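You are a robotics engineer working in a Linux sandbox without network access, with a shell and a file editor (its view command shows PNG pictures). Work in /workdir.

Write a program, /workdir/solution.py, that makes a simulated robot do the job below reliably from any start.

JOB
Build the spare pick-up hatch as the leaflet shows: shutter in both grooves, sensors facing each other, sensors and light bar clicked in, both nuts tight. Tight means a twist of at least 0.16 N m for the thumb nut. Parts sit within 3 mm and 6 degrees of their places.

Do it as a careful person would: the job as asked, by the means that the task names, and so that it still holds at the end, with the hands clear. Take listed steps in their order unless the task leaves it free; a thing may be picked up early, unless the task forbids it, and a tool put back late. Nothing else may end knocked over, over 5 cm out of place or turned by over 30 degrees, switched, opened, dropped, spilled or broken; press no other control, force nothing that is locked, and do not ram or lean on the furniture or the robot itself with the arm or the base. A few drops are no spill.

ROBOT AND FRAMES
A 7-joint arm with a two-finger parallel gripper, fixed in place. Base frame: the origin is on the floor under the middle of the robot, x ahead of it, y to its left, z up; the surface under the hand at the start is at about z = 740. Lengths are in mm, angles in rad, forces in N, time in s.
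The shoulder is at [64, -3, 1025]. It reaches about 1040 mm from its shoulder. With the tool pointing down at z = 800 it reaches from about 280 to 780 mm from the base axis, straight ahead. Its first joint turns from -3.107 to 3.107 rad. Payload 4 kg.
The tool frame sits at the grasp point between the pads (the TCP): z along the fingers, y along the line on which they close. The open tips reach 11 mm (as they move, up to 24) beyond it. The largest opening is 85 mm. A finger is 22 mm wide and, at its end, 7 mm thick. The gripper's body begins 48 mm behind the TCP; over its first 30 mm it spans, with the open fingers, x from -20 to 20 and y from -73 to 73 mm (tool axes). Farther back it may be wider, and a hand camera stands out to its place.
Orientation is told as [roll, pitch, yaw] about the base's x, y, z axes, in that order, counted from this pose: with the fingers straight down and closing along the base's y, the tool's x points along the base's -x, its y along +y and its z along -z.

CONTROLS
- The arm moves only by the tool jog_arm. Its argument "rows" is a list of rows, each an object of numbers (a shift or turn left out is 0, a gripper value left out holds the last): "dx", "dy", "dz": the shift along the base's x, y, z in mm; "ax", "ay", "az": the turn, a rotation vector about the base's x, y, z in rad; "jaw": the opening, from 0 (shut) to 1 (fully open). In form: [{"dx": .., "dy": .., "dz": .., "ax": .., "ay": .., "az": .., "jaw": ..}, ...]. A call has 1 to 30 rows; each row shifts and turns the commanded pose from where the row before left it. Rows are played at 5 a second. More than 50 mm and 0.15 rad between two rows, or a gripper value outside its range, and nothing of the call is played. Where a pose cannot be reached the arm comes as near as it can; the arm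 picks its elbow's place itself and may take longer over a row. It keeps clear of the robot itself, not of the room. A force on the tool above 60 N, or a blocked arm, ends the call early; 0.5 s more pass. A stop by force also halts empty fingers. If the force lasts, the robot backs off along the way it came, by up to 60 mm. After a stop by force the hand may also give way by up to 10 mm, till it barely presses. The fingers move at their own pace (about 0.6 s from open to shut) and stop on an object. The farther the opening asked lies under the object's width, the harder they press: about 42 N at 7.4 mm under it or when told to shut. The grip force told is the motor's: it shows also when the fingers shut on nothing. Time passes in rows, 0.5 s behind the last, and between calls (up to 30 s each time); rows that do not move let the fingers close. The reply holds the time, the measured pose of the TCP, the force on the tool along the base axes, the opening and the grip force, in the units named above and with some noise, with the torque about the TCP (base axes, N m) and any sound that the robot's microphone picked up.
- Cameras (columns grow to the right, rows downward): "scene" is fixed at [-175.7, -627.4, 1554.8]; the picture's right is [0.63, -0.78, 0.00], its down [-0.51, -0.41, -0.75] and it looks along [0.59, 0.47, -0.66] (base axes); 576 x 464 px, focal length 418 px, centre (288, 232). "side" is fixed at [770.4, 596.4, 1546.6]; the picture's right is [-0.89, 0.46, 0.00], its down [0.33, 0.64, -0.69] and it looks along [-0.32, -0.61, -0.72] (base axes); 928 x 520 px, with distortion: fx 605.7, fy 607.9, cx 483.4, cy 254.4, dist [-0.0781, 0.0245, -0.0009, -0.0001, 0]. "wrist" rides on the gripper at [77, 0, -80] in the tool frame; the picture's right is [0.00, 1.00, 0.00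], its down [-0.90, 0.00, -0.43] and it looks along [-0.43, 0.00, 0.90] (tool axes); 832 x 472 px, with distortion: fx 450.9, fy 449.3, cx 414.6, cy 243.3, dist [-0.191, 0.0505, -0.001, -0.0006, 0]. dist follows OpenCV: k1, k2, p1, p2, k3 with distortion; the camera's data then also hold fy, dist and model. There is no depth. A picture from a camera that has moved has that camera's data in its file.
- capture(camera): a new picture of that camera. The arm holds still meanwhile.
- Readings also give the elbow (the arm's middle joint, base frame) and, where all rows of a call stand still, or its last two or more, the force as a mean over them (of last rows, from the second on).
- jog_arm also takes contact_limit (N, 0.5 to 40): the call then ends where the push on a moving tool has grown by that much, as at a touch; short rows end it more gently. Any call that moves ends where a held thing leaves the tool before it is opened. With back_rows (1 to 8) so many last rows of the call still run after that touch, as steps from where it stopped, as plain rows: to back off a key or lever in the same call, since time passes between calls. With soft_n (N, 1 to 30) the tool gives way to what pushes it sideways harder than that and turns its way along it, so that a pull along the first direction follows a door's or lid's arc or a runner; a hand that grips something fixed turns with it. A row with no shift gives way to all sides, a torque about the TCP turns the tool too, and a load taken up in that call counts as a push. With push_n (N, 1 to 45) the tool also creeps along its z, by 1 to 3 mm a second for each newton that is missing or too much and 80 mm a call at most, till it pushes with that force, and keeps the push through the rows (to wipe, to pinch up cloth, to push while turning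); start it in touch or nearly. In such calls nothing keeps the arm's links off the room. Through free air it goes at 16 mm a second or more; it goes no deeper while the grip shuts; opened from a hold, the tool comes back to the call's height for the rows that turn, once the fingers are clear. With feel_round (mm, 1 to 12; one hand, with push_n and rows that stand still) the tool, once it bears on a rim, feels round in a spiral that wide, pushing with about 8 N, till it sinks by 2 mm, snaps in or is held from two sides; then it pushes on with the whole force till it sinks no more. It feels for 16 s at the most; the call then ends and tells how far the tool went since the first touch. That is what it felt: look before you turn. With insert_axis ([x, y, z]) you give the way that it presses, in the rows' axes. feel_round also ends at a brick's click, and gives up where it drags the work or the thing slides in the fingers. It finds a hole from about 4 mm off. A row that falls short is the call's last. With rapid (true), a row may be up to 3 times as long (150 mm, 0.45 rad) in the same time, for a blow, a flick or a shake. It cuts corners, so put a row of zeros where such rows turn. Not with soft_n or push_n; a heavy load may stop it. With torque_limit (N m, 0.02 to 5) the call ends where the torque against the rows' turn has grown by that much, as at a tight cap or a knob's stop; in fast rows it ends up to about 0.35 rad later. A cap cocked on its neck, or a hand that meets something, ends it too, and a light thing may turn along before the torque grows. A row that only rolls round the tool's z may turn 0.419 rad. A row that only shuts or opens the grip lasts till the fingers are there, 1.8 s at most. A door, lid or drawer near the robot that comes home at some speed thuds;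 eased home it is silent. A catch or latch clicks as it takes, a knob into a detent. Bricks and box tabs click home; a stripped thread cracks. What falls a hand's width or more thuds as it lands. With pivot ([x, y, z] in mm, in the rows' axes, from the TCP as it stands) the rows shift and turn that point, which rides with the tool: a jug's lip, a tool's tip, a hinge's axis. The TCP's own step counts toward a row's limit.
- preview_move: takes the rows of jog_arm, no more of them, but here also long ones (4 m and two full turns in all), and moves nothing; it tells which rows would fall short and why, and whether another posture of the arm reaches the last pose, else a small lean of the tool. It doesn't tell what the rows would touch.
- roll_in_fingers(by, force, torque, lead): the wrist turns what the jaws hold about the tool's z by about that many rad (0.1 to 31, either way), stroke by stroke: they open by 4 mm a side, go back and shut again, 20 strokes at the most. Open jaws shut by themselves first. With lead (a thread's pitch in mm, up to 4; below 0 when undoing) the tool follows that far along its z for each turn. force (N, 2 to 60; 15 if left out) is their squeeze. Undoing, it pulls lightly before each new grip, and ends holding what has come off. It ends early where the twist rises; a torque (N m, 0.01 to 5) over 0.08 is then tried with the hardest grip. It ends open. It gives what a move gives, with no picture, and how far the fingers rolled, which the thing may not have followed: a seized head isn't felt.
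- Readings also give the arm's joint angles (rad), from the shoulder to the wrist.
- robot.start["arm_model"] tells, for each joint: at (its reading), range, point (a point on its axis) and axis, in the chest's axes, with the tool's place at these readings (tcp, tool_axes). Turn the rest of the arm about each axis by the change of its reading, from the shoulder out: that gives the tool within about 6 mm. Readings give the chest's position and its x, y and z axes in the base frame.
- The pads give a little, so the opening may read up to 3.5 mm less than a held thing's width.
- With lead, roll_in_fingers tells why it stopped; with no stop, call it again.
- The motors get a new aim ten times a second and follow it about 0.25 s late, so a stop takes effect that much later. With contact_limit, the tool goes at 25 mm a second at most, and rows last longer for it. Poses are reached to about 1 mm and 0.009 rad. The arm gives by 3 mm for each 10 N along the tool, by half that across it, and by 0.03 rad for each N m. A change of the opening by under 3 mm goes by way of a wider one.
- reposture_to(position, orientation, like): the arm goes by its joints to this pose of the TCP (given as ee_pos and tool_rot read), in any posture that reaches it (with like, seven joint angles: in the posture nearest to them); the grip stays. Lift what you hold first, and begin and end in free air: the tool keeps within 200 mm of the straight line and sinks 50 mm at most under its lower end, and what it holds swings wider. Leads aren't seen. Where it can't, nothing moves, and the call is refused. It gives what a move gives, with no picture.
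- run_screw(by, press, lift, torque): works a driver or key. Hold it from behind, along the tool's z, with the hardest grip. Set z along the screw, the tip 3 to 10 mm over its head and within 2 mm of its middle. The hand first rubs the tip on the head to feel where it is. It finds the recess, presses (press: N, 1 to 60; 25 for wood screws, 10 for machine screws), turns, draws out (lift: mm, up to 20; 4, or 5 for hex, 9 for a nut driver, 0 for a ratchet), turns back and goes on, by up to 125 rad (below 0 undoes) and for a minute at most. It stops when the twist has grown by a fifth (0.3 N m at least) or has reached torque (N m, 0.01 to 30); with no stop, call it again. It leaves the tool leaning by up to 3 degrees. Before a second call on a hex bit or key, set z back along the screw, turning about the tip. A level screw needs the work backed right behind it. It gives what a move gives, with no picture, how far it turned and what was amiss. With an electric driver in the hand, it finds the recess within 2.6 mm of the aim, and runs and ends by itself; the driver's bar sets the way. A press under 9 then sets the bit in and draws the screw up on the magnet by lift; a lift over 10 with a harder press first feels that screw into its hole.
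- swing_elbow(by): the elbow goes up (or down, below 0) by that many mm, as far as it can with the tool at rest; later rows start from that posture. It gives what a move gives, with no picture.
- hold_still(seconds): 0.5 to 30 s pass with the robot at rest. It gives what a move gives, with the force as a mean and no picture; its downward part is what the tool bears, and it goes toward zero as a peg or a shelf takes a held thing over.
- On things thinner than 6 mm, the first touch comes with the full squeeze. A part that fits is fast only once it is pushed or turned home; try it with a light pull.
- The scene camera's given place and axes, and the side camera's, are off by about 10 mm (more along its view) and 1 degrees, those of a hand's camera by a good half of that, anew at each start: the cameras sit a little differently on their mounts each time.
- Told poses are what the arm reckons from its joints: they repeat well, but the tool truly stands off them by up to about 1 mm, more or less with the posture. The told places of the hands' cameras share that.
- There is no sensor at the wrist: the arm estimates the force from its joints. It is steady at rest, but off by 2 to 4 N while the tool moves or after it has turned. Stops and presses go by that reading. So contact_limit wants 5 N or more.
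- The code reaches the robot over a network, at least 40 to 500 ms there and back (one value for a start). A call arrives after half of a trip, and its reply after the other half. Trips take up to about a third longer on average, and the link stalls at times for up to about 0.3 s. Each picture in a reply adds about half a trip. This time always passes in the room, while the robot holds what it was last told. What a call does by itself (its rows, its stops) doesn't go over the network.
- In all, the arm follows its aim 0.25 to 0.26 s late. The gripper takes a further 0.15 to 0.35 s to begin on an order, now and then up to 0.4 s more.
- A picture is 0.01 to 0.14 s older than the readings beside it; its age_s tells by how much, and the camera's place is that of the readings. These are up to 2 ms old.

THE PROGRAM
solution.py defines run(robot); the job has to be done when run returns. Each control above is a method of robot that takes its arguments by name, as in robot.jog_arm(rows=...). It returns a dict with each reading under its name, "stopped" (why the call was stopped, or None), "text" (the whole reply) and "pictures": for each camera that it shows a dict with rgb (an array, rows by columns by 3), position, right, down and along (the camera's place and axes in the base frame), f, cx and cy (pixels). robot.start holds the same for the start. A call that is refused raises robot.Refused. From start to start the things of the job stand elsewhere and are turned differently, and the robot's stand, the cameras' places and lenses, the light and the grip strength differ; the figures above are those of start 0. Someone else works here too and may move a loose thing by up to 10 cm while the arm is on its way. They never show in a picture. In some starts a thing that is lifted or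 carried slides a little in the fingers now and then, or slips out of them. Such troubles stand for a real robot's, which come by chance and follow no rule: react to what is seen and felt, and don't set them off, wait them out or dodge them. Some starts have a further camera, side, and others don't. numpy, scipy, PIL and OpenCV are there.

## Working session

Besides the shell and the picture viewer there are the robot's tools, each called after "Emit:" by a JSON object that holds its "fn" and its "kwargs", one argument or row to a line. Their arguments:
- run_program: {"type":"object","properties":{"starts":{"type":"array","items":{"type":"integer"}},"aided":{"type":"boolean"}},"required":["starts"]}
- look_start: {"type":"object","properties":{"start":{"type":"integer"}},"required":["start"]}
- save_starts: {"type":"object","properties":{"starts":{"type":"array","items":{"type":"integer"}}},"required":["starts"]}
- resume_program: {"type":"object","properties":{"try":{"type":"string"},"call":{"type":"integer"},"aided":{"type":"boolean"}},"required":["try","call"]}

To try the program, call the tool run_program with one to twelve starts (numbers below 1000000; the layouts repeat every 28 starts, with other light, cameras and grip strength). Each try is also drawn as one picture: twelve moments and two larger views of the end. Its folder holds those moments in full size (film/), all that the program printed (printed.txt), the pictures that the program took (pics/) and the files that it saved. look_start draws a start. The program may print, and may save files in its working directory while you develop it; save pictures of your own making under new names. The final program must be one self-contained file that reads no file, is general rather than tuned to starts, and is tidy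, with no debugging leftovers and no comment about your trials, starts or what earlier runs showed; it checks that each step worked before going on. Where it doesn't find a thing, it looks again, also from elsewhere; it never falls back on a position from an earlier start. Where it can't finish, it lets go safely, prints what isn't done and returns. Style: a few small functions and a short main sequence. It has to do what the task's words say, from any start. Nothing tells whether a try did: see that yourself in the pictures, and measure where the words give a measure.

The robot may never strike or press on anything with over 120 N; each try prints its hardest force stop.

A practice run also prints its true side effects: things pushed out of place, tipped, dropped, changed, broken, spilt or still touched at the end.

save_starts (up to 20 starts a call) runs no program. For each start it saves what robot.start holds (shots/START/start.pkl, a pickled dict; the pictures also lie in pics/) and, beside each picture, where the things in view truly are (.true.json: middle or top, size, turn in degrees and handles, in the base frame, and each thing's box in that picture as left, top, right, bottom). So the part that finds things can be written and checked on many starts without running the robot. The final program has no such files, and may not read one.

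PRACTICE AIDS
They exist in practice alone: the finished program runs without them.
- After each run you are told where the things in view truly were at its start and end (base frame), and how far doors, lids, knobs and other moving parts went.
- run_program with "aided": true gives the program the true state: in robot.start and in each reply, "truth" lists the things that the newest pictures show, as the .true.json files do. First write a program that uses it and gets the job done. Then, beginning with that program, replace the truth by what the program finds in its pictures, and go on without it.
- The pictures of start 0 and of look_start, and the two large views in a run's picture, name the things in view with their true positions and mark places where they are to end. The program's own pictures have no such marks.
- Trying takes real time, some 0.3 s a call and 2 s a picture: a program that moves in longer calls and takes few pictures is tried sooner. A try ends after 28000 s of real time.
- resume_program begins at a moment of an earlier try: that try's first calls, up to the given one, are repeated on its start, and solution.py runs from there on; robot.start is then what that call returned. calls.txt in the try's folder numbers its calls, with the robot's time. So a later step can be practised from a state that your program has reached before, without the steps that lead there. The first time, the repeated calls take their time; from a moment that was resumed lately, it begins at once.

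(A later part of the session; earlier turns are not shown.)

View /workdir/v/a.png

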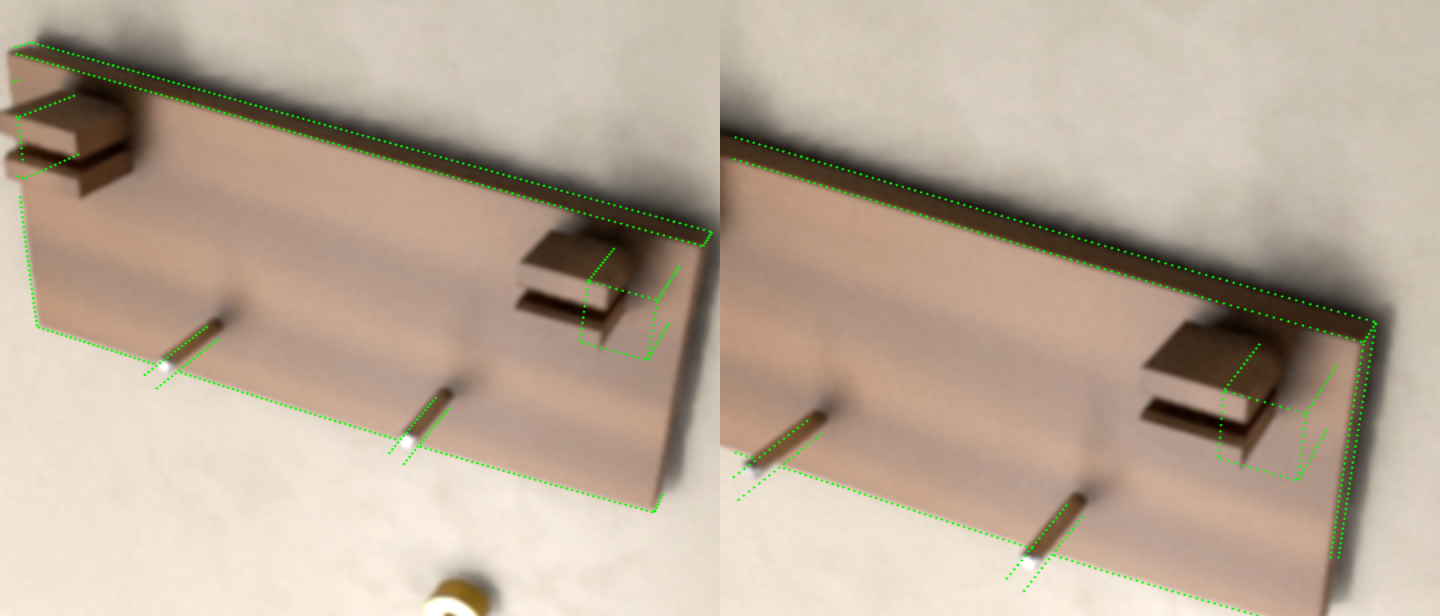

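```bash
cd /workdir && ls && wc -l src/*.py && cat src/a_geometry.py src/b_parts.py
```

```text
base0.py
cal0.pkl
cal9.pkl
cat.sh
dev.py
ds.py
h1.py
h2.py
h3.py
last.sh
lg.sh
m0.py
m1.py
m2.py
m3.py
m4.py
m5.py
m6.py
m7.py
m8.py
m9.py
mk.sh
mont.py
o1.txt
o2.txt
ov.py
pics
pm.py
rec.py
runs
shots
sol.py
solution.py
src
src_v15
start0
t1.py
t10.py
t11.py
t12.py
t13.py
t2.py
t2b.py
t3.py
t4.py
t5.py
t6.py
t7.py
t8.py
t9.py
truth.py
tw.py
v
x1.py
x2.py
x3.py
x4.py
x_log.py
z1.py
  221 src/a_geometry.py
  109 src/b_parts.py
  263 src/c_vision.py
  148 src/d_search.py
  149 src/e_arm.py
  153 src/f_plan.py
  167 src/g_bench.py
  108 src/h_find.py
  180 src/i_job.py
 1498 total
"""Builds the spare pick-up hatch in the leaflet's order.

Parts are found by matching edge models to pictures of the wrist camera, which is
first calibrated on the sill and the fingers. Lengths are in mm, angles in rad.
A pose is a 4 x 4 matrix; a part's origin lies in the middle of its foot.
"""
import re
from contextlib import suppress
from copy import copy
from functools import lru_cache
from itertools import islice, product

import cv2
import numpy as np
from numpy.linalg import inv, norm
from scipy.spatial import Delaunay, cKDTree
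from scipy.spatial.transform import Rotation

PI = np.pi


class Failed(Exception):
    """A step could not be done."""


class Lost(Failed):
    """A thing is not where it was thought to be."""

    def __init__(self, message, thing):
        super().__init__(message)
        self.thing = thing


# ---------------------------------------------------------------- geometry

def pose(shift=(0, 0, 0), turn=(0, 0, 0)):
    matrix = np.eye(4)
    matrix[:3, :3] = Rotation.from_rotvec(turn).as_matrix()
    matrix[:3, 3] = shift
    return matrix


def flat(x=0, y=0, z=0, yaw=0):
    return pose((x, y, z), (0, 0, yaw))


def raised(matrix, height):
    return flat(z=height) @ matrix


def turned(matrix, turn):
    """The pose turned about its own origin by a rotation vector in base axes."""
    result = pose(turn=turn) @ matrix
    result[:3, 3] = matrix[:3, 3]
    return result


def apply(matrix, points):
    return np.asarray(points, float) @ matrix[:3, :3].T + matrix[:3, 3]


def carried(matrix, edges):
    """Edge samples (a point and its tangent in each row), moved by the pose."""
    return np.c_[apply(matrix, edges[:, :3]), edges[:, 3:] @ matrix[:3, :3].T]


def step_between(a, b):
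    """Shift and rotation vector, in base axes, that lead from pose a to pose b."""
    return np.r_[b[:3, 3] - a[:3, 3], Rotation.from_matrix(b[:3, :3] @ a[:3, :3].T).as_rotvec()]


def levelled(matrix, height):
    return flat(*matrix[:2, 3], height, np.arctan2(matrix[1, 0], matrix[0, 0]))


def wrap(angle):
    return (angle + PI) % (2 * PI) - PI


def box(x, y, z0, z1, at=(0, 0)):
    """Lowest and highest corner of a box with the half sizes x and y."""
    return [(at[0] - x, at[1] - y, z0), (at[0] + x, at[1] + y, z1)]


def walls(x, y, thick, z0, z1, at=(0, 0)):
    """Four boxes round an opening with the half sizes x and y."""
    half = thick / 2
    return [b for s in (-1, 1) for b in (
        box(x + thick, half, z0, z1, (at[0], at[1] + s * (y + half))),
        box(half, y, z0, z1, (at[0] + s * (x + half), at[1])))]


def line(a, b, step=1.5):
    a, b = np.array(a, float), np.array(b, float)
    count = max(1, round(norm(b - a) / step))
    share = (np.arange(count)[:, None] + 0.5) / count
    return np.c_[a + share * (b - a), np.tile((b - a) / norm(b - a), (count, 1))]


def ring(x, y, z, radius):
    a = np.linspace(0, 2 * PI, int(12 + 4 * radius), endpoint=False)
    return np.c_[x + radius * np.cos(a), y + radius * np.sin(a), z + 0 * a, -np.sin(a), np.cos(a), 0 * a]


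def box_edges(boxes, step):
    ends = list(product((0, 1), repeat=3))
    pairs = [(a, b) for a in ends for b in ends if a < b and np.abs(np.subtract(a, b)).sum() == 1]
    return np.vstack([line(c[a, (0, 1, 2)], c[b, (0, 1, 2)], step) for c in boxes for a, b in pairs])


def depth_outside(points, boxes):
    """Distance of each point from the nearest box, below zero inside of one."""
    gap = np.maximum(boxes[:, 0] - points[:, None], points[:, None] - boxes[:, 1])
    return (norm(np.maximum(gap, 0), axis=2) + np.minimum(gap.max(axis=2), 0)).min(axis=1)


def first_hit(starts, rays, boxes):
    """After how many of its lengths each ray enters one of the boxes."""
    a, b = ((boxes[:, i] - starts[..., None, :]) / (rays[:, None] + 1e-9) for i in (0, 1))
    enter, leave = np.minimum(a, b).max(axis=2), np.maximum(a, b).min(axis=2)
    return np.where((leave > enter) & (leave > 0), enter, np.inf).min(axis=1, initial=np.inf)


def hidden(points, eye, boxes):
    """Which points lie behind one of the boxes, seen from the eye."""
    return first_hit(points, eye - points, boxes) < 1


def box_faces(low, high):
    """A frame on each face of the box, the foot's first: z points inward, x along the face's longer side."""
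    faces = []
    for up in np.vstack([np.eye(3)[::-1], -np.eye(3)]):
        ahead = np.eye(3)[np.argmax((high - low) * (up == 0))]
        faces.append(np.eye(4))
        faces[-1][:3] = np.c_[ahead, np.cross(up, ahead), up, (low + high - up * (high - low)) / 2]
    return faces


class Shape:
    """A solid of boxes and upright posts (x, y, radius, z0, z1), with marks drawn on it.

    Rough boxes only bound the thing: their edges are not looked for in pictures.
    """

    def __init__(self, boxes=(), posts=(), marks=(), rough=(), bevel=0.3, step=2.0):
        self.posts = posts
        plain = np.array(boxes, float).reshape(-1, 2, 3)
        self.boxes = np.array([*plain, *rough, *(box(r, r, z0, z1, (x, y)) for x, y, r, z0, z1 in posts)], float)
        cores = [box(0.7 * r, 0.7 * r, z0, z1 - 1, (x, y)) for x, y, r, z0, z1 in posts]
        self.cover = np.array([*(plain + np.array([[1], [-1]]) * (bevel + 0.1)), *cores], float).reshape(-1, 2, 3)
        self.skin = box_edges(self.boxes, 4.0)[:, :3]
        self.low, self.high = self.boxes[:, 0].min(axis=0), self.boxes[:, 1].max(axis=0)
        ridges, self.creases = self.corners(plain, bevel, step) if len(plain) else (np.zeros((0, 6)),) * 2
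        self.edges, self.faces = np.vstack([ridges, *marks]), box_faces(self.low, self.high)

    @staticmethod
    def corners(boxes, bevel, step):
        """The convex edges, drawn in by their bevel, and the concave ones."""
        edges = box_edges(boxes, step)
        u, v = np.roll(edges[:, 3:], 1, axis=1), np.roll(edges[:, 3:], 2, axis=1)
        sides = np.array([a * u + b * v for a, b in product((-1, 1), repeat=2)])
        solid = np.array([depth_outside(edges[:, :3] + 0.02 * side, boxes) < 0 for side in sides])
        ridges = edges.copy()
        ridges[:, :3] += bevel * (sides * solid[..., None]).sum(axis=0)
        return ridges[solid.sum(axis=0) == 1], edges[solid.sum(axis=0) == 3]

    def size(self, frame):
        """Length, width and height along the axes of a frame that is square to the shape's own."""
        return (self.high - self.low)[np.abs(frame[:3, :3]).argmax(axis=0)]

    def joined(self, other, at):
        """This shape with another one built into it at a pose that is square to its axes."""
        both, square = copy(self), np.c_[np.round(at[:3, :3]), at[:3, 3]]
        for name in ('boxes', 'cover'):
            setattr(both, name, np.vstack([getattr(self, name), np.sort(apply(square, getattr(other, name)), axis=1)]))
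        both.edges = np.vstack([self.edges, carried(at, other.edges)])
        both.creases = np.vstack([self.creases, carried(at, other.creases)])
        both.skin = np.vstack([self.skin, apply(at, other.skin)])
        both.low, both.high = both.skin.min(axis=0), both.skin.max(axis=0)
        return both

    def outline(self, eye):
        """The edges together with the posts' flanks as the eye sees them."""
        edges = [self.edges]
        for x, y, radius, z0, z1 in self.posts:
            aside = np.array([eye[1] - y, x - eye[0]])
            for dx, dy in np.outer((radius, -radius), aside / norm(aside)):
                edges.append(line((x + dx, y + dy, z0 + 2), (x + dx, y + dy, z1 - 2), 2.0))
        return np.vstack(edges)


class Thing:
    """A shape at a pose. It is askew if it lies on other things and not flat on the table."""

    def __init__(self, shape, at, kind=None, askew=False):
        self.shape, self.pose, self.kind, self.askew = shape, at, kind, askew

    @property
    def footing(self):
        """The frame of the face on which it lies."""
        return max(self.shape.faces, key=lambda face: (self.pose @ face)[2, 2])

    @property
    def upright(self):
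        return self.footing is self.shape.faces[0]

    @property
    def lowest(self):
        return apply(self.pose, self.shape.skin)[:, 2].min()


def distance(a, b, enough=40.0):
    """Room between two things, up to `enough`; below zero where they overlap."""
    for one, other in ((a, b), (b, a)):
        points = apply(inv(other.pose) @ one.pose, one.shape.skin)
        points = points[((points > other.shape.low - enough) & (points < other.shape.high + enough)).all(axis=1)]
        if len(points):
            enough = min(enough, depth_outside(points, other.shape.boxes).min())
    return enough


# ---------------------------------------------------------------- parts and hand

def tip_reach(gap):
    """How far the fingertips reach beyond the TCP at this opening."""
    return np.sqrt(57.7 ** 2 - (gap / 2 - 5.1) ** 2) - 33.0


def finger_boxes(gap, margin=0.0):
    tip, half = tip_reach(gap), gap / 2
    boxes = [b for s in (-1, 1) for b in (
        box(11, 3.75, tip - 38, tip, (0, s * (half + 3.75))),
        box(8, 7.5, tip - 38, tip - 7, (0, s * (half + 7.5))),
        box(15, 16, tip - 62, tip - 36, (0, s * (half + 16))))]
    return np.array(boxes) + np.array([[-margin], [margin]])


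@lru_cache(maxsize=None)
def hand_shape(gap):
    """Fingers, their links, the gripper's body, the camera and the wrist, in the tool's frame."""
    links = [box(14, 14, -50, tip_reach(gap) - 52, (0, s * (gap / 4 + 33))) for s in (-1, 1)]
    body = [box(20, max(63, gap / 2 + 31), -95, -48), box(38, 42, -250, -95), box(50, 55, -360, -250),
            box(13, 16, -120, -84, (-42, 0)), box(19, 16, -118, -83, (79, 0)), box(13, 6, -128, -104, (49, 0)),
            box(25, 50, -168, -138, (55, 0))]
    return Shape(rough=[*finger_boxes(gap), *links, *body])


def hand_at(tool, gap):
    return Thing(hand_shape(round(gap)), tool)


def pad_edges():
    """Edges of the fully open pads, in the tool's frame."""
    return np.vstack([line((x0, s * y0, z0), (x1, s * y1, z1)) for s in (-1, 1) for x0, y0, z0, x1, y1, z1 in (
        (-11.08, 42.6, -17, -11.08, 42.6, 4), (-5, 42.6, 11, 5, 42.6, 11), (10, 44, 8.87, 10, 48.5, 8.87),
        (11, 44.03, -24, 11, 44.03, 4), (11, 49.1, -24, 11, 49.1, 4), (11, 44.6, -26.6, 11, 48.6, -26.6))])


PLATE, BAY_Y, ROD_X, ROD_Y, ROD_TOP = 12.0, -18.0, 143.0, 65.0, 197.0
SIDES = (-1, 1)
PEGS = [(s * 92, BAY_Y + t * 35) for s in SIDES for t in SIDES]
SILL = Shape(
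    [box(158, 85, 0, PLATE), *walls(61.1, 29, 3.35, PLATE, 15.8, (0, BAY_Y)),
     *(b for s in SIDES for b in walls(11.2, 9.2, 4.1, PLATE, 18.9, (s * 130, BAY_Y))),
     *(box(11.2, 1.8, PLATE, 20, (s * 140.8, ROD_Y + t * 15.1)) for s in SIDES for t in SIDES)],
    posts=[(x, y, 2.9, PLATE, 23) for x, y in PEGS] + [(s * ROD_X, ROD_Y, 2.9, PLATE, ROD_TOP) for s in SIDES],
    marks=[ring(x, y, 23, 1.75) for x, y in PEGS] + [ring(s * ROD_X, ROD_Y, ROD_TOP, 1.9) for s in SIDES], step=2.5)
GRID = Shape([box(60, 3, 0, 12, (0, s * 25)) for s in SIDES] + [box(2.7, 22, 8, 12, (11.46 * i, 0)) for i in range(-5, 6)])
RAIL = Shape([box(50, 8, 0, 15)], marks=[ring(s * 35, 0, 15, 3.7) for s in SIDES], step=1.5)
ARROW = [(7.8, 0, 32), (-6.3, 5, 32), (-6.3, -5, 32)]
SENSOR = Shape([box(11, 9, 0, 32)], marks=[line(ARROW[i], ARROW[i - 1], 1.0)[1:-1] for i in range(3)], step=1.0)
GUIDE = Shape([box(8.5, 12, 0, 160, (-4.5, 0))] + [box(4.5, 4.5, 0, 160, (8.5, s * 7.5)) for s in SIDES],
              marks=[ring(-3, 0, 160, 3.7)], step=1.5)
PANE = Shape([box(135, 2, 0, 150), box(120, 5, 138, 152)])
HEAD = Shape([box(155, 13, 0, 18), *walls(91, 8, 3.5, 18, 23)], marks=[ring(s * ROD_X, 0, 18, 3.7) for s in SIDES])
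NUT = Shape(posts=[(0, 0, 11.9, 0, 12)], marks=[ring(0, 0, 12, 11.2), ring(0, 0, 12, 3.7)])
LIGHT = Shape([box(90, 7, 0, 9), box(86.5, 6, 9, 17)])
PEG_PAIR = Shape([box(3, 38, 0, 11)])
BOARD = Shape([box(125, 55, 0, 12)], step=3.0)
SHEET = pose((0, -96.5, 0), (1.1, 0, 0))
LEAFLET = Shape(rough=[box(210, 96.5 - 5.6 * i, 22.1 * i, 22.1 * (i + 1), (0, 5.6 * i)) for i in range(12)],
                marks=[line(*apply(SHEET, [(u0, w0, 0), (u1, w1, 0)]), 3.0) for u0, w0, u1, w1 in (
                    (-210, 2.5, 210, 2.5), (-200, 100, 200, 100), (62, 13, 190, 13), (62, 84, 190, 84),
                    (-210, 2.5, -210, 200), (210, 2.5, 210, 200), (62, 13, 62, 84), (190, 13, 190, 84))])


class Kind:
    """A kind of thing: how it is told apart, where it is gripped, where it belongs and how it goes in.

    tint: a colour channel, and whether it stands out on the thing's top.
    foot: height of what it stands on at first. tips: height of the fingertips over its foot.
    offset: how far off its middle it is held, so that the camera sees an end of it.
    entry: its height over the seat where it first meets its counterpart. slack: the height at which it counts as in.
    feels: whether it may be felt into its place.
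    seats: for each piece, the poses in the sill's frame that are equally right.
    """

    def __init__(self, name, shape, tips=0, entry=0, seats=(), **traits):
        self.name, self.shape, self.tips, self.entry, self.seats = name, shape, tips, entry, seats
        self.tint, self.foot, self.offset, self.turns = None, 0, 0, (0, PI)
        self.slack, self.feels, self.clicks = min(0.55 * entry, 5), True, False
        vars(self).update(traits)

    def sample(self):
        return Thing(self.shape, None, self)


def either_way(x, y, z, yaw=0):
    return [flat(x, y, z, yaw), flat(x, y, z, yaw + PI)]


FLOOR, EIGHTHS = 12.6, np.arange(8) * PI / 4
BASE = Kind('sill', SILL)
PAPER = Kind('leaflet', LEAFLET)
GUIDES = Kind('door guide', GUIDE, 130, 185, [[flat(s * 140, ROD_Y, FLOOR, (s > 0) * PI)] for s in SIDES],
              foot=12, turns=EIGHTHS[::2])
SHUTTER = Kind('shutter', PANE, 132, 160, [either_way(0, ROD_Y, FLOOR)], foot=12, offset=55, slack=9, feels=False)
NUTS = Kind('thumb nut', NUT, 2.5, 7, [[flat(s * ROD_X, ROD_Y, FLOOR + 178, a) for a in EIGHTHS] for s in SIDES],
            turns=EIGHTHS, slack=10, feels=False)
PARTS = [
    Kind('bay grid', GRID, 5.5, 4, [either_way(0, BAY_Y, FLOOR)]),
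    Kind('cup rail', RAIL, 4, 11, [either_way(s * 92, BAY_Y, FLOOR, PI / 2) for s in SIDES]),
    Kind('sender', SENSOR, 12, 7, [[flat(-130, BAY_Y, FLOOR)]], tint=(0, True), clicks=True),
    Kind('receiver', SENSOR, 12, 7, [[flat(130, BAY_Y, FLOOR, PI)]], tint=(0, False), clicks=True),
    GUIDES,
    SHUTTER,
    Kind('head bar', HEAD, 3, 25, [either_way(0, ROD_Y, FLOOR + 160)], offset=25),
    NUTS,
    Kind('light bar', LIGHT, 7, 5, [either_way(0, ROD_Y, FLOOR + 178)], offset=20, tint=(2, True), clicks=True)]
```

```bash
cd /workdir && cat src/c_vision.py src/d_search.py
```

```text
# ---------------------------------------------------------------- pictures

TOLD_MOUNT = pose((77, 0, -80), (0, -0.4445, 0)) @ flat(yaw=PI / 2)


class View:
    """A wrist picture with the tool's pose and the fingers' gap at that moment."""
    mount = TOLD_MOUNT

    def __init__(self, picture, gap):
        told = np.eye(4)
        told[:3, :3] = Rotation.from_matrix(np.c_[picture['right'], picture['down'], picture['along']]).as_matrix()
        told[:3, 3] = picture['position']
        self.tool, self.gap = told @ inv(TOLD_MOUNT), gap
        self.focal = np.array([picture['f'], picture.get('fy', picture['f'])])
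        self.centre = np.array([picture['cx'], picture['cy']])
        self.dist = np.array(picture.get('dist', np.zeros(5)), float)
        self.image = cv2.GaussianBlur(np.float32(picture['rgb']), (0, 0), 0.6)
        self.grain = float(np.median(norm(self.image[:, 2:] - self.image[:, :-2], axis=2))) + 0.5

    @property
    def camera(self):
        return self.tool @ View.mount

    def lens(self, points):
        """Pixels of points that are given in the camera's axes."""
        depth = np.maximum(points[..., 2], 1.0)
        x, y = points[..., 0] / depth, points[..., 1] / depth
        k1, k2, p1, p2, k3 = self.dist
        r = x * x + y * y
        gain = 1 + r * (k1 + r * (k2 + r * k3))
        bent = np.stack([x * gain + 2 * p1 * x * y + p2 * (r + 2 * x * x),
                         y * gain + 2 * p2 * x * y + p1 * (r + 2 * y * y)], axis=-1)
        return np.clip(bent * self.focal + self.centre, -9999, 9999)

    def pixels(self, points):
        return self.lens(apply(inv(self.camera), points))

    def rays(self, pixels):
        """Directions through the pixels, in the base's axes."""
        plain = cv2.undistortPoints(((pixels - self.centre) / self.focal)[:, None], np.eye(3), self.dist)[:, 0]
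        return np.c_[plain, np.ones(len(plain))] @ self.camera[:3, :3].T

    def shows(self, pixels, margin=5):
        size = np.array(self.image.shape[1::-1])
        return ((pixels > margin) & (pixels < size - 1 - margin)).all(axis=-1)

    def sample(self, pixels):
        pixels = np.float32(pixels)
        return cv2.remap(self.image, pixels[..., 0], pixels[..., 1], cv2.INTER_LINEAR, borderMode=cv2.BORDER_REPLICATE)

    def trace(self, at, edges):
        """Pixels and pixel normals of the edges of a thing at the given pose."""
        to_camera = inv(self.camera) @ at
        pixels = self.lens(apply(to_camera, edges[:, :3]))
        along = self.lens(apply(to_camera, edges[:, :3] + 0.1 * edges[:, 3:])) - pixels
        return pixels, along[:, ::-1] * (1, -1) / (norm(along, axis=1, keepdims=True) + 1e-9)

    def unhidden(self, at, points, others):
        """Which points of a thing lie in the picture, behind neither the fingers nor other things."""
        points = apply(at, points)
        free = self.shows(self.pixels(points))
        for frame, boxes in [(self.tool, finger_boxes(self.gap, 0.7))] + [(o.pose, o.shape.boxes) for o in others]:
            back = inv(frame)
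            free[free] = ~hidden(apply(back, points[free]), apply(back, self.camera[:3, 3]), boxes)
        return free

    def clear_edges(self, thing, others, aloft=False):
        """The thing's edges that are in sight and have no second edge close beside them."""
        shape, eye = thing.shape, apply(inv(thing.pose), self.camera[:3, 3])
        outline = shape.outline(eye)
        edges = np.vstack([outline, shape.creases])
        height = edges[:, :3] @ thing.pose[2, :3]
        usable = (np.arange(len(edges)) < len(outline)) & (aloft | (height > height.min() + 1))
        seen = self.unhidden(thing.pose, edges[:, :3], others) & ~hidden(edges[:, :3], eye, shape.cover)
        edges, usable = edges[seen], usable[seen]
        pixels, normals = self.trace(thing.pose, edges)
        i, j = cKDTree(pixels.reshape(-1, 2)).query_pairs(7, output_type='ndarray').T
        apart = np.abs(((pixels[i] - pixels[j]) * normals[i]).sum(axis=1))
        twins = (np.abs((normals[i] * normals[j]).sum(axis=1)) > 0.97) & (apart > 1.0) & (apart < 3.0)
        usable[i[twins]] = usable[j[twins]] = False
        return edges[usable]

    def steps(self, pixels, normals, reach):
        """The step in colour at every half pixel within reach along the normals, in units of the grain."""
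        ticks = np.arange(-reach - 0.5, reach + 0.6, 0.5)
        across = pixels[:, None] + ticks[:, None] * normals[:, None]
        along = (normals[:, ::-1] * (1, -1))[:, None]
        profile = np.mean([self.sample(across + k * along) for k in (-2, -1, 0, 1, 2)], axis=0)
        return norm(profile[:, 2:] - profile[:, :-2], axis=2) / self.grain

    def nearest_edges(self, pixels, normals, reach):
        """Offset along the normal to the best step in colour near each pixel, and trust in it."""
        if not len(pixels):
            return np.zeros(0), np.zeros(0)
        slope, ticks = self.steps(pixels, normals, reach + 0.5), np.arange(-reach, reach + 0.1, 0.5)
        left, middle, right = slope[:, :-2], slope[:, 1:-1], slope[:, 2:]
        merit = np.sqrt(middle) * np.exp(-0.5 * (ticks / reach) ** 2) * ((middle >= left) & (middle >= right))
        best = np.arange(len(pixels)), merit.argmax(axis=1)
        shift = (left - right)[best] / np.minimum((left + right - 2 * middle)[best], -1e-6)
        trust = np.clip(middle[best] - 0.7, 0, 1) * (merit[best] > 0)
        return ticks[best[1]] + 0.25 * np.clip(shift, -1, 1), trust

    def sharp_edges(self):
        """Pixels and normals of the sharp edges in the whole picture."""
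        soft = cv2.GaussianBlur(self.image, (0, 0), 0.8) * 4 / self.grain
        gx, gy = cv2.Sobel(soft, -1, 1, 0), cv2.Sobel(soft, -1, 0, 1)
        rows, columns = np.nonzero(cv2.Canny(np.int16(gx), np.int16(gy), 16, 32, L2gradient=True))
        angles = np.arctan2(*(cv2.blur(a.sum(axis=2), (5, 5))[rows, columns] for a in (2 * gx * gy, gx * gx - gy * gy))) / 2
        thinned = np.nonzero((rows + columns) % 3 == 0)[0][:30000]
        pixels, normals = np.c_[columns, rows][thinned], np.c_[np.cos(angles), np.sin(angles)][thinned]
        pixels = pixels + self.nearest_edges(pixels, normals, 1)[0][:, None] * normals
        slope = self.steps(pixels, normals, 3)
        flanks = np.sort([slope[:, :6].min(axis=1), slope[:, 7:].min(axis=1)], axis=0)
        sharp = (slope[:, 6] > 1.7) & (flanks < np.outer((0.5, 0.7), slope[:, 6])).all(axis=0)
        return pixels[sharp], normals[sharp]


class Match:
    """Edges of a model paired with the edges that one view shows near them."""

    def __init__(self, view, at, edges, reach):
        self.view, self.points, self.lengthwise = view, edges[:, :3], np.abs(edges[:, 3]) > 0.7
        pixels, self.normals = view.trace(at, edges)
        offset, self.trust = view.nearest_edges(pixels, self.normals, reach)
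        self.found, self.scale = pixels + offset[:, None] * self.normals, max(0.5, reach / 4)

    def misses(self, local):
        return ((self.view.lens(local) - self.found) * self.normals).sum(axis=1)

    def equations(self, at):
        """Weighted misses, with their slopes by the thing's and by the camera's six freedoms."""
        to_camera = inv(self.view.camera) @ at
        local = apply(to_camera, self.points)
        miss = self.misses(local)
        slope = np.stack([(self.misses(local + 0.01 * axis) - miss) / 0.01 for axis in np.eye(3)], axis=1)
        own = slope @ to_camera[:3, :3]
        weight = 0.5 * np.sqrt(self.trust / (1 + (miss / self.scale) ** 2))[:, None]
        return (weight[:, 0] * miss, weight * np.c_[own, np.cross(self.points, own)],
                -weight * np.c_[slope, np.cross(local, slope)])

    def hits(self, at):
        miss = self.misses(apply(inv(self.view.camera) @ at, self.points))
        return self.trust * (np.abs(miss) < 1.2)


def balanced(lengthwise):
    """Weights that give a long thing's few cross edges their say."""
    weights = np.where(lengthwise, lengthwise.sum(), (~lengthwise).sum()) ** -0.6
    return weights / max(weights.sum(), 1e-9)


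def least_step(misses, slopes, gone, spread):
    """Gauss-Newton step under a prior with the given spread, of which `gone` is used up."""
    stiff = 1 / np.maximum(spread, 1e-7) ** 2
    return -np.linalg.solve(slopes.T @ slopes + np.diag(stiff), slopes.T @ misses + stiff * gone)


def fit(thing, views, spread, others=(), reaches=(6, 4, 2, 2), pivot=None):
    """Moves the thing onto its edges in the views; returns the share of its edges that were met.

    The spread tells how far it may be off: in its footing's frame or, if it is held aloft, in the pivot's.
    """
    gone, frame = np.zeros(6), thing.footing if pivot is None else pivot
    for reach in reaches:
        at = thing.pose @ frame
        matches = [Match(v, at, carried(inv(frame), v.clear_edges(thing, others, pivot is not None)), reach) for v in views]
        for _ in range(3):
            misses, slopes, _ = map(np.concatenate, zip(*(m.equations(at) for m in matches)))
            step = least_step(misses, slopes, gone, np.array(spread))
            at, gone = at @ pose(step[:3], step[3:]), gone + step
        thing.pose = at @ inv(frame)
    hits = np.concatenate([m.hits(at) for m in matches])
    weights = balanced(np.concatenate([m.lengthwise for m in matches]))
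    return hits @ weights * min(1, len(hits) / 25)


def scan(thing, view, spans, others, pivot=None):
    """Tries all shifts and turns within the spans, and moves the thing to where the most edges are met."""
    frame = thing.footing if pivot is None else pivot
    at, edges = thing.pose @ frame, carried(inv(frame), view.clear_edges(thing, others, pivot is not None))
    if len(edges) < 10 or not np.any(spans):
        return
    edges, ways = edges[::len(edges) // 250 + 1], np.diag(spans)[np.nonzero(spans)]
    pixels, normals = view.trace(at, edges)
    moves = np.array([((view.trace(at @ pose(way[:3] / 50, way[3:] / 50), edges)[0] - pixels) * normals).sum(axis=1) * 50
                      for way in ways], np.float32)
    counts = np.clip(np.percentile(np.abs(moves), 90, axis=1) / 1.2, 2, 22).astype(int)
    shares = np.float32(list(product(*(np.linspace(-1, 1, 2 * count + 1) for count in counts))))
    reach = np.ceil(np.abs(moves).sum(axis=0).max())
    slope = view.steps(pixels, normals, reach + 3)
    sharp = np.maximum(slope[:, 6:-6] - (slope[:, :-12] + slope[:, 12:]) / 2, 0)
    met = np.float32(sharp / (sharp + 1.5))[np.arange(len(edges)), np.int32(2 * (shares @ moves + reach) + 0.5)]
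    step = shares[np.argmax(met @ balanced(np.abs(edges[:, 3]) > 0.7) - 0.04 * norm(shares, axis=1) ** 0.5)] @ ways
    thing.pose = at @ pose(step[:3], step[3:]) @ inv(frame)


def as_seen(thing, view, others):
    """The thing's shape, marked with the sharp edges that the view shows on it."""
    pixels, normals = view.sharp_edges()
    eye, axes = apply(inv(thing.pose), view.camera[:3, 3]), thing.pose[:3, :3]
    rays = view.rays(pixels) @ axes
    along = view.rays(pixels + normals[:, ::-1] * (1, -1)) @ axes - rays
    depth = first_hit(eye, rays, thing.shape.boxes + [[-0.4], [0.4]])
    edges = np.c_[eye + rays * depth[:, None], along / norm(along, axis=1, keepdims=True)][np.isfinite(depth)]
    return Shape(rough=thing.shape.boxes, marks=[edges[view.unhidden(thing.pose, edges[:, :3], others)]])


def track(gripped, hold, view, others, pinch):
    """A part's pose in the hand: as last seen, unless a slide or a swivel since the grip fits clearly better."""
    guesses = []
    for doubt, start, spans in ((0, hold, np.zeros(6)), (0.1, gripped.pose, np.array([0, 0, 9, 0, 0, 0])),
                                (0.2, gripped.pose, np.array([2, 0, 9, 0, 0.12, 0]))):
        seen = Thing(gripped.shape, view.tool @ start)
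        scan(seen, view, spans, others, pinch)
        support = fit(seen, [view], spans / 9 + (0.1, 0.1, 0.3, 0.001, 0.002, 0.001), others, (2, 2), pinch)
        guesses.append((support - doubt, inv(view.tool) @ seen.pose))
    return max(guesses, key=lambda guess: guess[0])[1]


def match_pads(view):
    """First guess of the camera's mount, from where the open pads lie in the picture."""
    edges = pad_edges()
    grey = cv2.GaussianBlur(view.image.mean(axis=2), (0, 0), 1.5)
    slope = np.dstack([cv2.Sobel(grey, -1, 1, 0), cv2.Sobel(grey, -1, 0, 1)])
    normals = view.trace(view.tool, edges)[1]
    shifts = np.mgrid[-11:11.1:0.7, -11:11.1:0.7, -16:16.1:1.3].reshape(3, -1).T
    local, found = apply(inv(TOLD_MOUNT), edges[:, :3]), []
    for roll in (-0.02, 0, 0.02):
        at = np.float32(view.lens(apply(flat(yaw=-roll), local - shifts[:, None])))
        across = (cv2.remap(slope, at[..., 0], at[..., 1], cv2.INTER_LINEAR) * normals).sum(axis=2)
        score = np.sqrt(np.abs(across)).mean(axis=1)
        found.append((score.max(), TOLD_MOUNT @ flat(*shifts[score.argmax()], roll)))
    return max(found, key=lambda f: f[0])[1]


def calibrate(views, sill=None, reaches=(5, 3, 2, 2)):
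    """Fits the camera's mount to the open pads and, if given, to the sill as seen from all views."""
    count = 12 + 6 * len(views)
    spread = np.r_[[6] * 3, [0.01] * 3, [10, 10, 5, 0.002, 0.002, 0.1], ([0.4] * 3 + [0.001] * 3) * len(views)]
    gone = np.zeros(count)
    for reach in reaches:
        pads = [Match(v, v.tool, pad_edges(), reach) for v in views]
        sills = [Match(v, sill.pose, v.clear_edges(sill, ()), reach) for v in views if sill]
        for _ in range(3):
            misses, slopes = [], []
            for match in pads:
                miss, _, by_camera = match.equations(match.view.tool)
                misses.append(miss)
                slopes.append(np.pad(by_camera, ((0, 0), (0, count - 6))))
            for i, match in enumerate(sills):
                own = slice(12 + 6 * i, 18 + 6 * i)
                miss, by_sill, by_camera = match.equations(sill.pose @ pose(*np.split(gone[own], 2)))
                misses.append(0.6 * miss)
                slopes.append(0.6 * np.pad(np.c_[by_camera, by_sill], ((0, 0), (0, count - 12))))
                slopes[-1][:, own] = 0.6 * by_sill
            step = least_step(np.concatenate(misses), np.vstack(slopes), gone, spread)
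            View.mount, gone = View.mount @ pose(step[:3], step[3:6]), gone + step
            if sill:
                sill.pose = sill.pose @ pose(step[6:9], step[9:12])
    return np.concatenate([m.hits(m.view.tool) for m in pads]).mean()


# ---------------------------------------------------------------- search

CELL = 1.5
ON_TABLE = np.array([5, 5, 0.3, 0.001, 0.001, 0.1])
IN_CLIPS = np.array([3, 2, 0.5, 0.02, 0.002, 0.02])
ANYHOW = np.array([5, 5, 4, 0.06, 0.06, 0.1])


def hand_mask(view):
    """A picture that is 1 wherever the fingers do not cover the view."""
    mask = np.ones(view.image.shape[:2], np.float32)
    for low, high in hand_shape(round(view.gap)).boxes[:8]:
        corners = view.pixels(apply(view.tool, list(product(*zip(low - 2, high + 2)))))
        cv2.fillConvexPoly(mask, cv2.convexHull(np.int32(corners)), 0)
    return mask


class Survey:
    """Views of a patch of the table, searched for things by the level edges on their tops."""

    def __init__(self, views, table, low, high):
        self.views, self.table, self.low, self.fields = views, table, np.array(low), {}
        self.size = np.int32(np.ceil((high - self.low) / CELL / 8))

    def field(self, height):
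        """The edges' directions (as doubled angles) on a level plane, as a mean over the views."""
        if height not in self.fields:
            x, y = np.meshgrid(*(self.low[i] + CELL * (8 * np.arange(self.size[i]) + 3.5) for i in (0, 1)))
            total, count = 0, 0
            for view in self.views:
                pixels = np.float32(view.pixels(np.dstack([x, y, 0 * x + self.table + height])))
                pixels = cv2.resize(pixels, None, fx=8, fy=8)
                seen = cv2.erode(cv2.remap(hand_mask(view), pixels, None, cv2.INTER_NEAREST), None)[..., None]
                image = cv2.remap(np.log(view.image + 10), pixels, None, cv2.INTER_LINEAR)
                gx, gy = cv2.Sobel(image, -1, 1, 0), cv2.Sobel(image, -1, 0, 1)
                xx, yy, xy = (cv2.transform(a * b, np.ones((1, 3))) for a, b in ((gx, gx), (gy, gy), (gx, gy)))
                total = total + np.dstack([yy - xx, -2 * xy]) * (seen / (xx + yy + 0.25)[..., None])
                count = count + seen
            self.fields[height] = total / (count + 0.3)
        return self.fields[height]

    def peaks(self, shape, rest, count=14):
        """The poses at which the shape, lying in the rest pose, fits the edges best, with their scores."""
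        layers = top_layers(shape, rest)
        if not layers:
            return []
        spots = np.vstack(list(layers.values()))[:, :2]
        radius = norm(spots, axis=1).max()
        period = PI if cKDTree(spots).query(-spots)[0].max() < 2 else 2 * PI
        shrink = 1 if radius < 60 else 2
        cell, fields = CELL * shrink, {}
        for height in layers:
            small = cv2.resize(self.field(height), None, fx=1 / shrink, fy=1 / shrink, interpolation=cv2.INTER_AREA)
            fields[height] = cv2.GaussianBlur(small, (0, 0), 0.6)
        best, best_yaw = -1, 0
        for yaw in np.arange(0, period, min(0.17, 1.8 * cell / radius)):
            score = sum(cv2.matchTemplate(*padded(fields[height], edges, yaw, cell), cv2.TM_CCORR)
                        for height, edges in layers.items())
            best, best_yaw = np.maximum(score, best), np.where(score > best, yaw, best_yaw)
        rows, columns = np.nonzero(best == cv2.dilate(best, np.ones((7, 7))))
        order = np.argsort(-best[rows, columns])[:count]
        corner = self.low + (cell - CELL) / 2
        return [(best[r, c], flat(*(corner + cell * np.array([c, r])), self.table, best_yaw[r, c]) @ rest)
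                for r, c in zip(rows[order], columns[order])]

    def support(self, thing, spread, known):
        """Fits the thing to the views that show it; returns the share of its edges that were met."""
        corners = apply(thing.pose, thing.shape.skin)
        views = [view for view in self.views if view.shows(view.pixels(corners)).any()]
        support = fit(thing, views, spread, known, (5, 3, 2)) if views else 0
        return support if support and tint_agrees(thing, views) else 0

    def matches(self, sample, rest, known, askew=False):
        """(merit, thing) for each place at which such a thing seems to lie that the known things do not account for."""
        for score, at in self.peaks(sample.shape, rest):
            thing = Thing(sample.shape, at, sample.kind, askew)
            if not any(overlap(thing, other, 9 if askew else 3) for other in known):
                support = self.support(thing, ANYHOW if askew else ON_TABLE, known)
                if support > 0.6 and (not askew or self.is_borne(thing, known)):
                    yield score * support ** 2 * (1 if thing.upright else 0.8) * (0.8 if askew else 1), thing

    def is_borne(self, thing, known):
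        """Whether it rests on other things, without sinking into them or into the table."""
        return thing.lowest > self.table - 2.5 and abs(min(distance(thing, other) for other in known)) < 2.5

    def find(self, sample, known, fallen=False):
        """The best match for the sample, or None. A fallen thing may lie on any face, and on other things."""
        rests = [(sample.shape.faces[0], sample.kind.foot, False)]
        for face, height in product(sample.shape.faces if fallen else (), (0, 8, 15)):
            _, width, tall = sample.shape.size(face)
            if (tall < 2 * width or not height) and not (face is rests[0][0] and height == sample.kind.foot):
                rests.append((face, height, height > 0))
        matches = [match for face, height, askew in rests for match in self.matches(sample, flat(z=height) @ inv(face), known, askew)]
        merit, thing = max(matches, key=lambda match: match[0], default=(0, None))
        return thing if merit > 0.1 else None

    def confirm(self, sample, poses, known):
        """The sample at the first of these poses at which the views show it, or None."""
        guesses = (Thing(sample.shape, at, sample.kind) for at in poses)
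        return next((thing for thing in guesses if self.support(thing, leeway(thing), known) > 0.72), None)


def leeway(thing):
    return IN_CLIPS if thing.kind is SHUTTER else ON_TABLE


def overlap(a, b, depth):
    middle = apply(inv(b.pose) @ a.pose, [(a.shape.low + a.shape.high) / 2])
    return depth_outside(middle, b.shape.boxes)[0] < 6 - depth or distance(a, b, 1) < -depth


def tint_agrees(thing, views):
    """Whether the top has the colour that such a thing should have."""
    if not thing.kind.tint:
        return True
    channel, wanted = thing.kind.tint
    spots = np.array(list(product((-0.8, -0.4, 0.4, 0.8), (-0.65, 0.65), [0.9]))) * thing.shape.high
    colours = []
    for view in views:
        pixels, eye = view.pixels(apply(thing.pose, spots)), apply(inv(thing.pose), view.camera[:3, 3])
        colours += list(view.sample(pixels[None])[0, view.shows(pixels) & ~hidden(spots, eye, thing.shape.boxes[:-1])])
    shares = [colour[channel] / ((colour.sum() - colour[channel]) / 2 + 10) for colour in colours]
    return not shares or (np.median(shares) > 1.27) == wanted


def top_layers(shape, rest):
    """Level edges that are seen from above, by height: x, y, direction and weight in each row."""
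    edges = shape.edges[~hidden(shape.edges[:, :3], apply(inv(rest), (0, 0, 1e6)), shape.cover)]
    points, along = apply(rest, edges[:, :3]), edges[:, 3:] @ rest[:3, :3].T
    level = (np.abs(along[:, 2]) < 0.1) & (points[:, 2] > apply(rest, shape.skin)[:, 2].min() + 1)
    heights = np.where(level, np.round(points[:, 2] / 3) * 3, -1)
    levels, counts = np.unique(heights[level], return_counts=True)
    levels = levels[counts > 0.08 * counts.sum()]
    used = np.isin(heights, levels)
    rows = np.c_[points[used, :2], np.arctan2(along[used, 1], along[used, 0]), balanced(np.abs(along[used, 0]) > 0.7)]
    return {height: rows[heights[used] == height] for height in levels}


def padded(field, edges, yaw, cell):
    """The field with a rim, and the template of the edges turned by yaw."""
    spots = np.int32(np.round(edges[:, :2] @ flat(yaw=yaw)[:2, :2].T / cell))
    x, y = np.abs(spots).max(axis=0)
    template = np.zeros((2 * y + 1, 2 * x + 1, 2), np.float32)
    doubled = 2 * (edges[:, 2] + yaw)
    np.add.at(template, (spots[:, 1] + y, spots[:, 0] + x), edges[:, 3:] * np.c_[np.cos(doubled), np.sin(doubled)])
    return cv2.copyMakeBorder(field, y, y, x, x, cv2.BORDER_CONSTANT), template
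```

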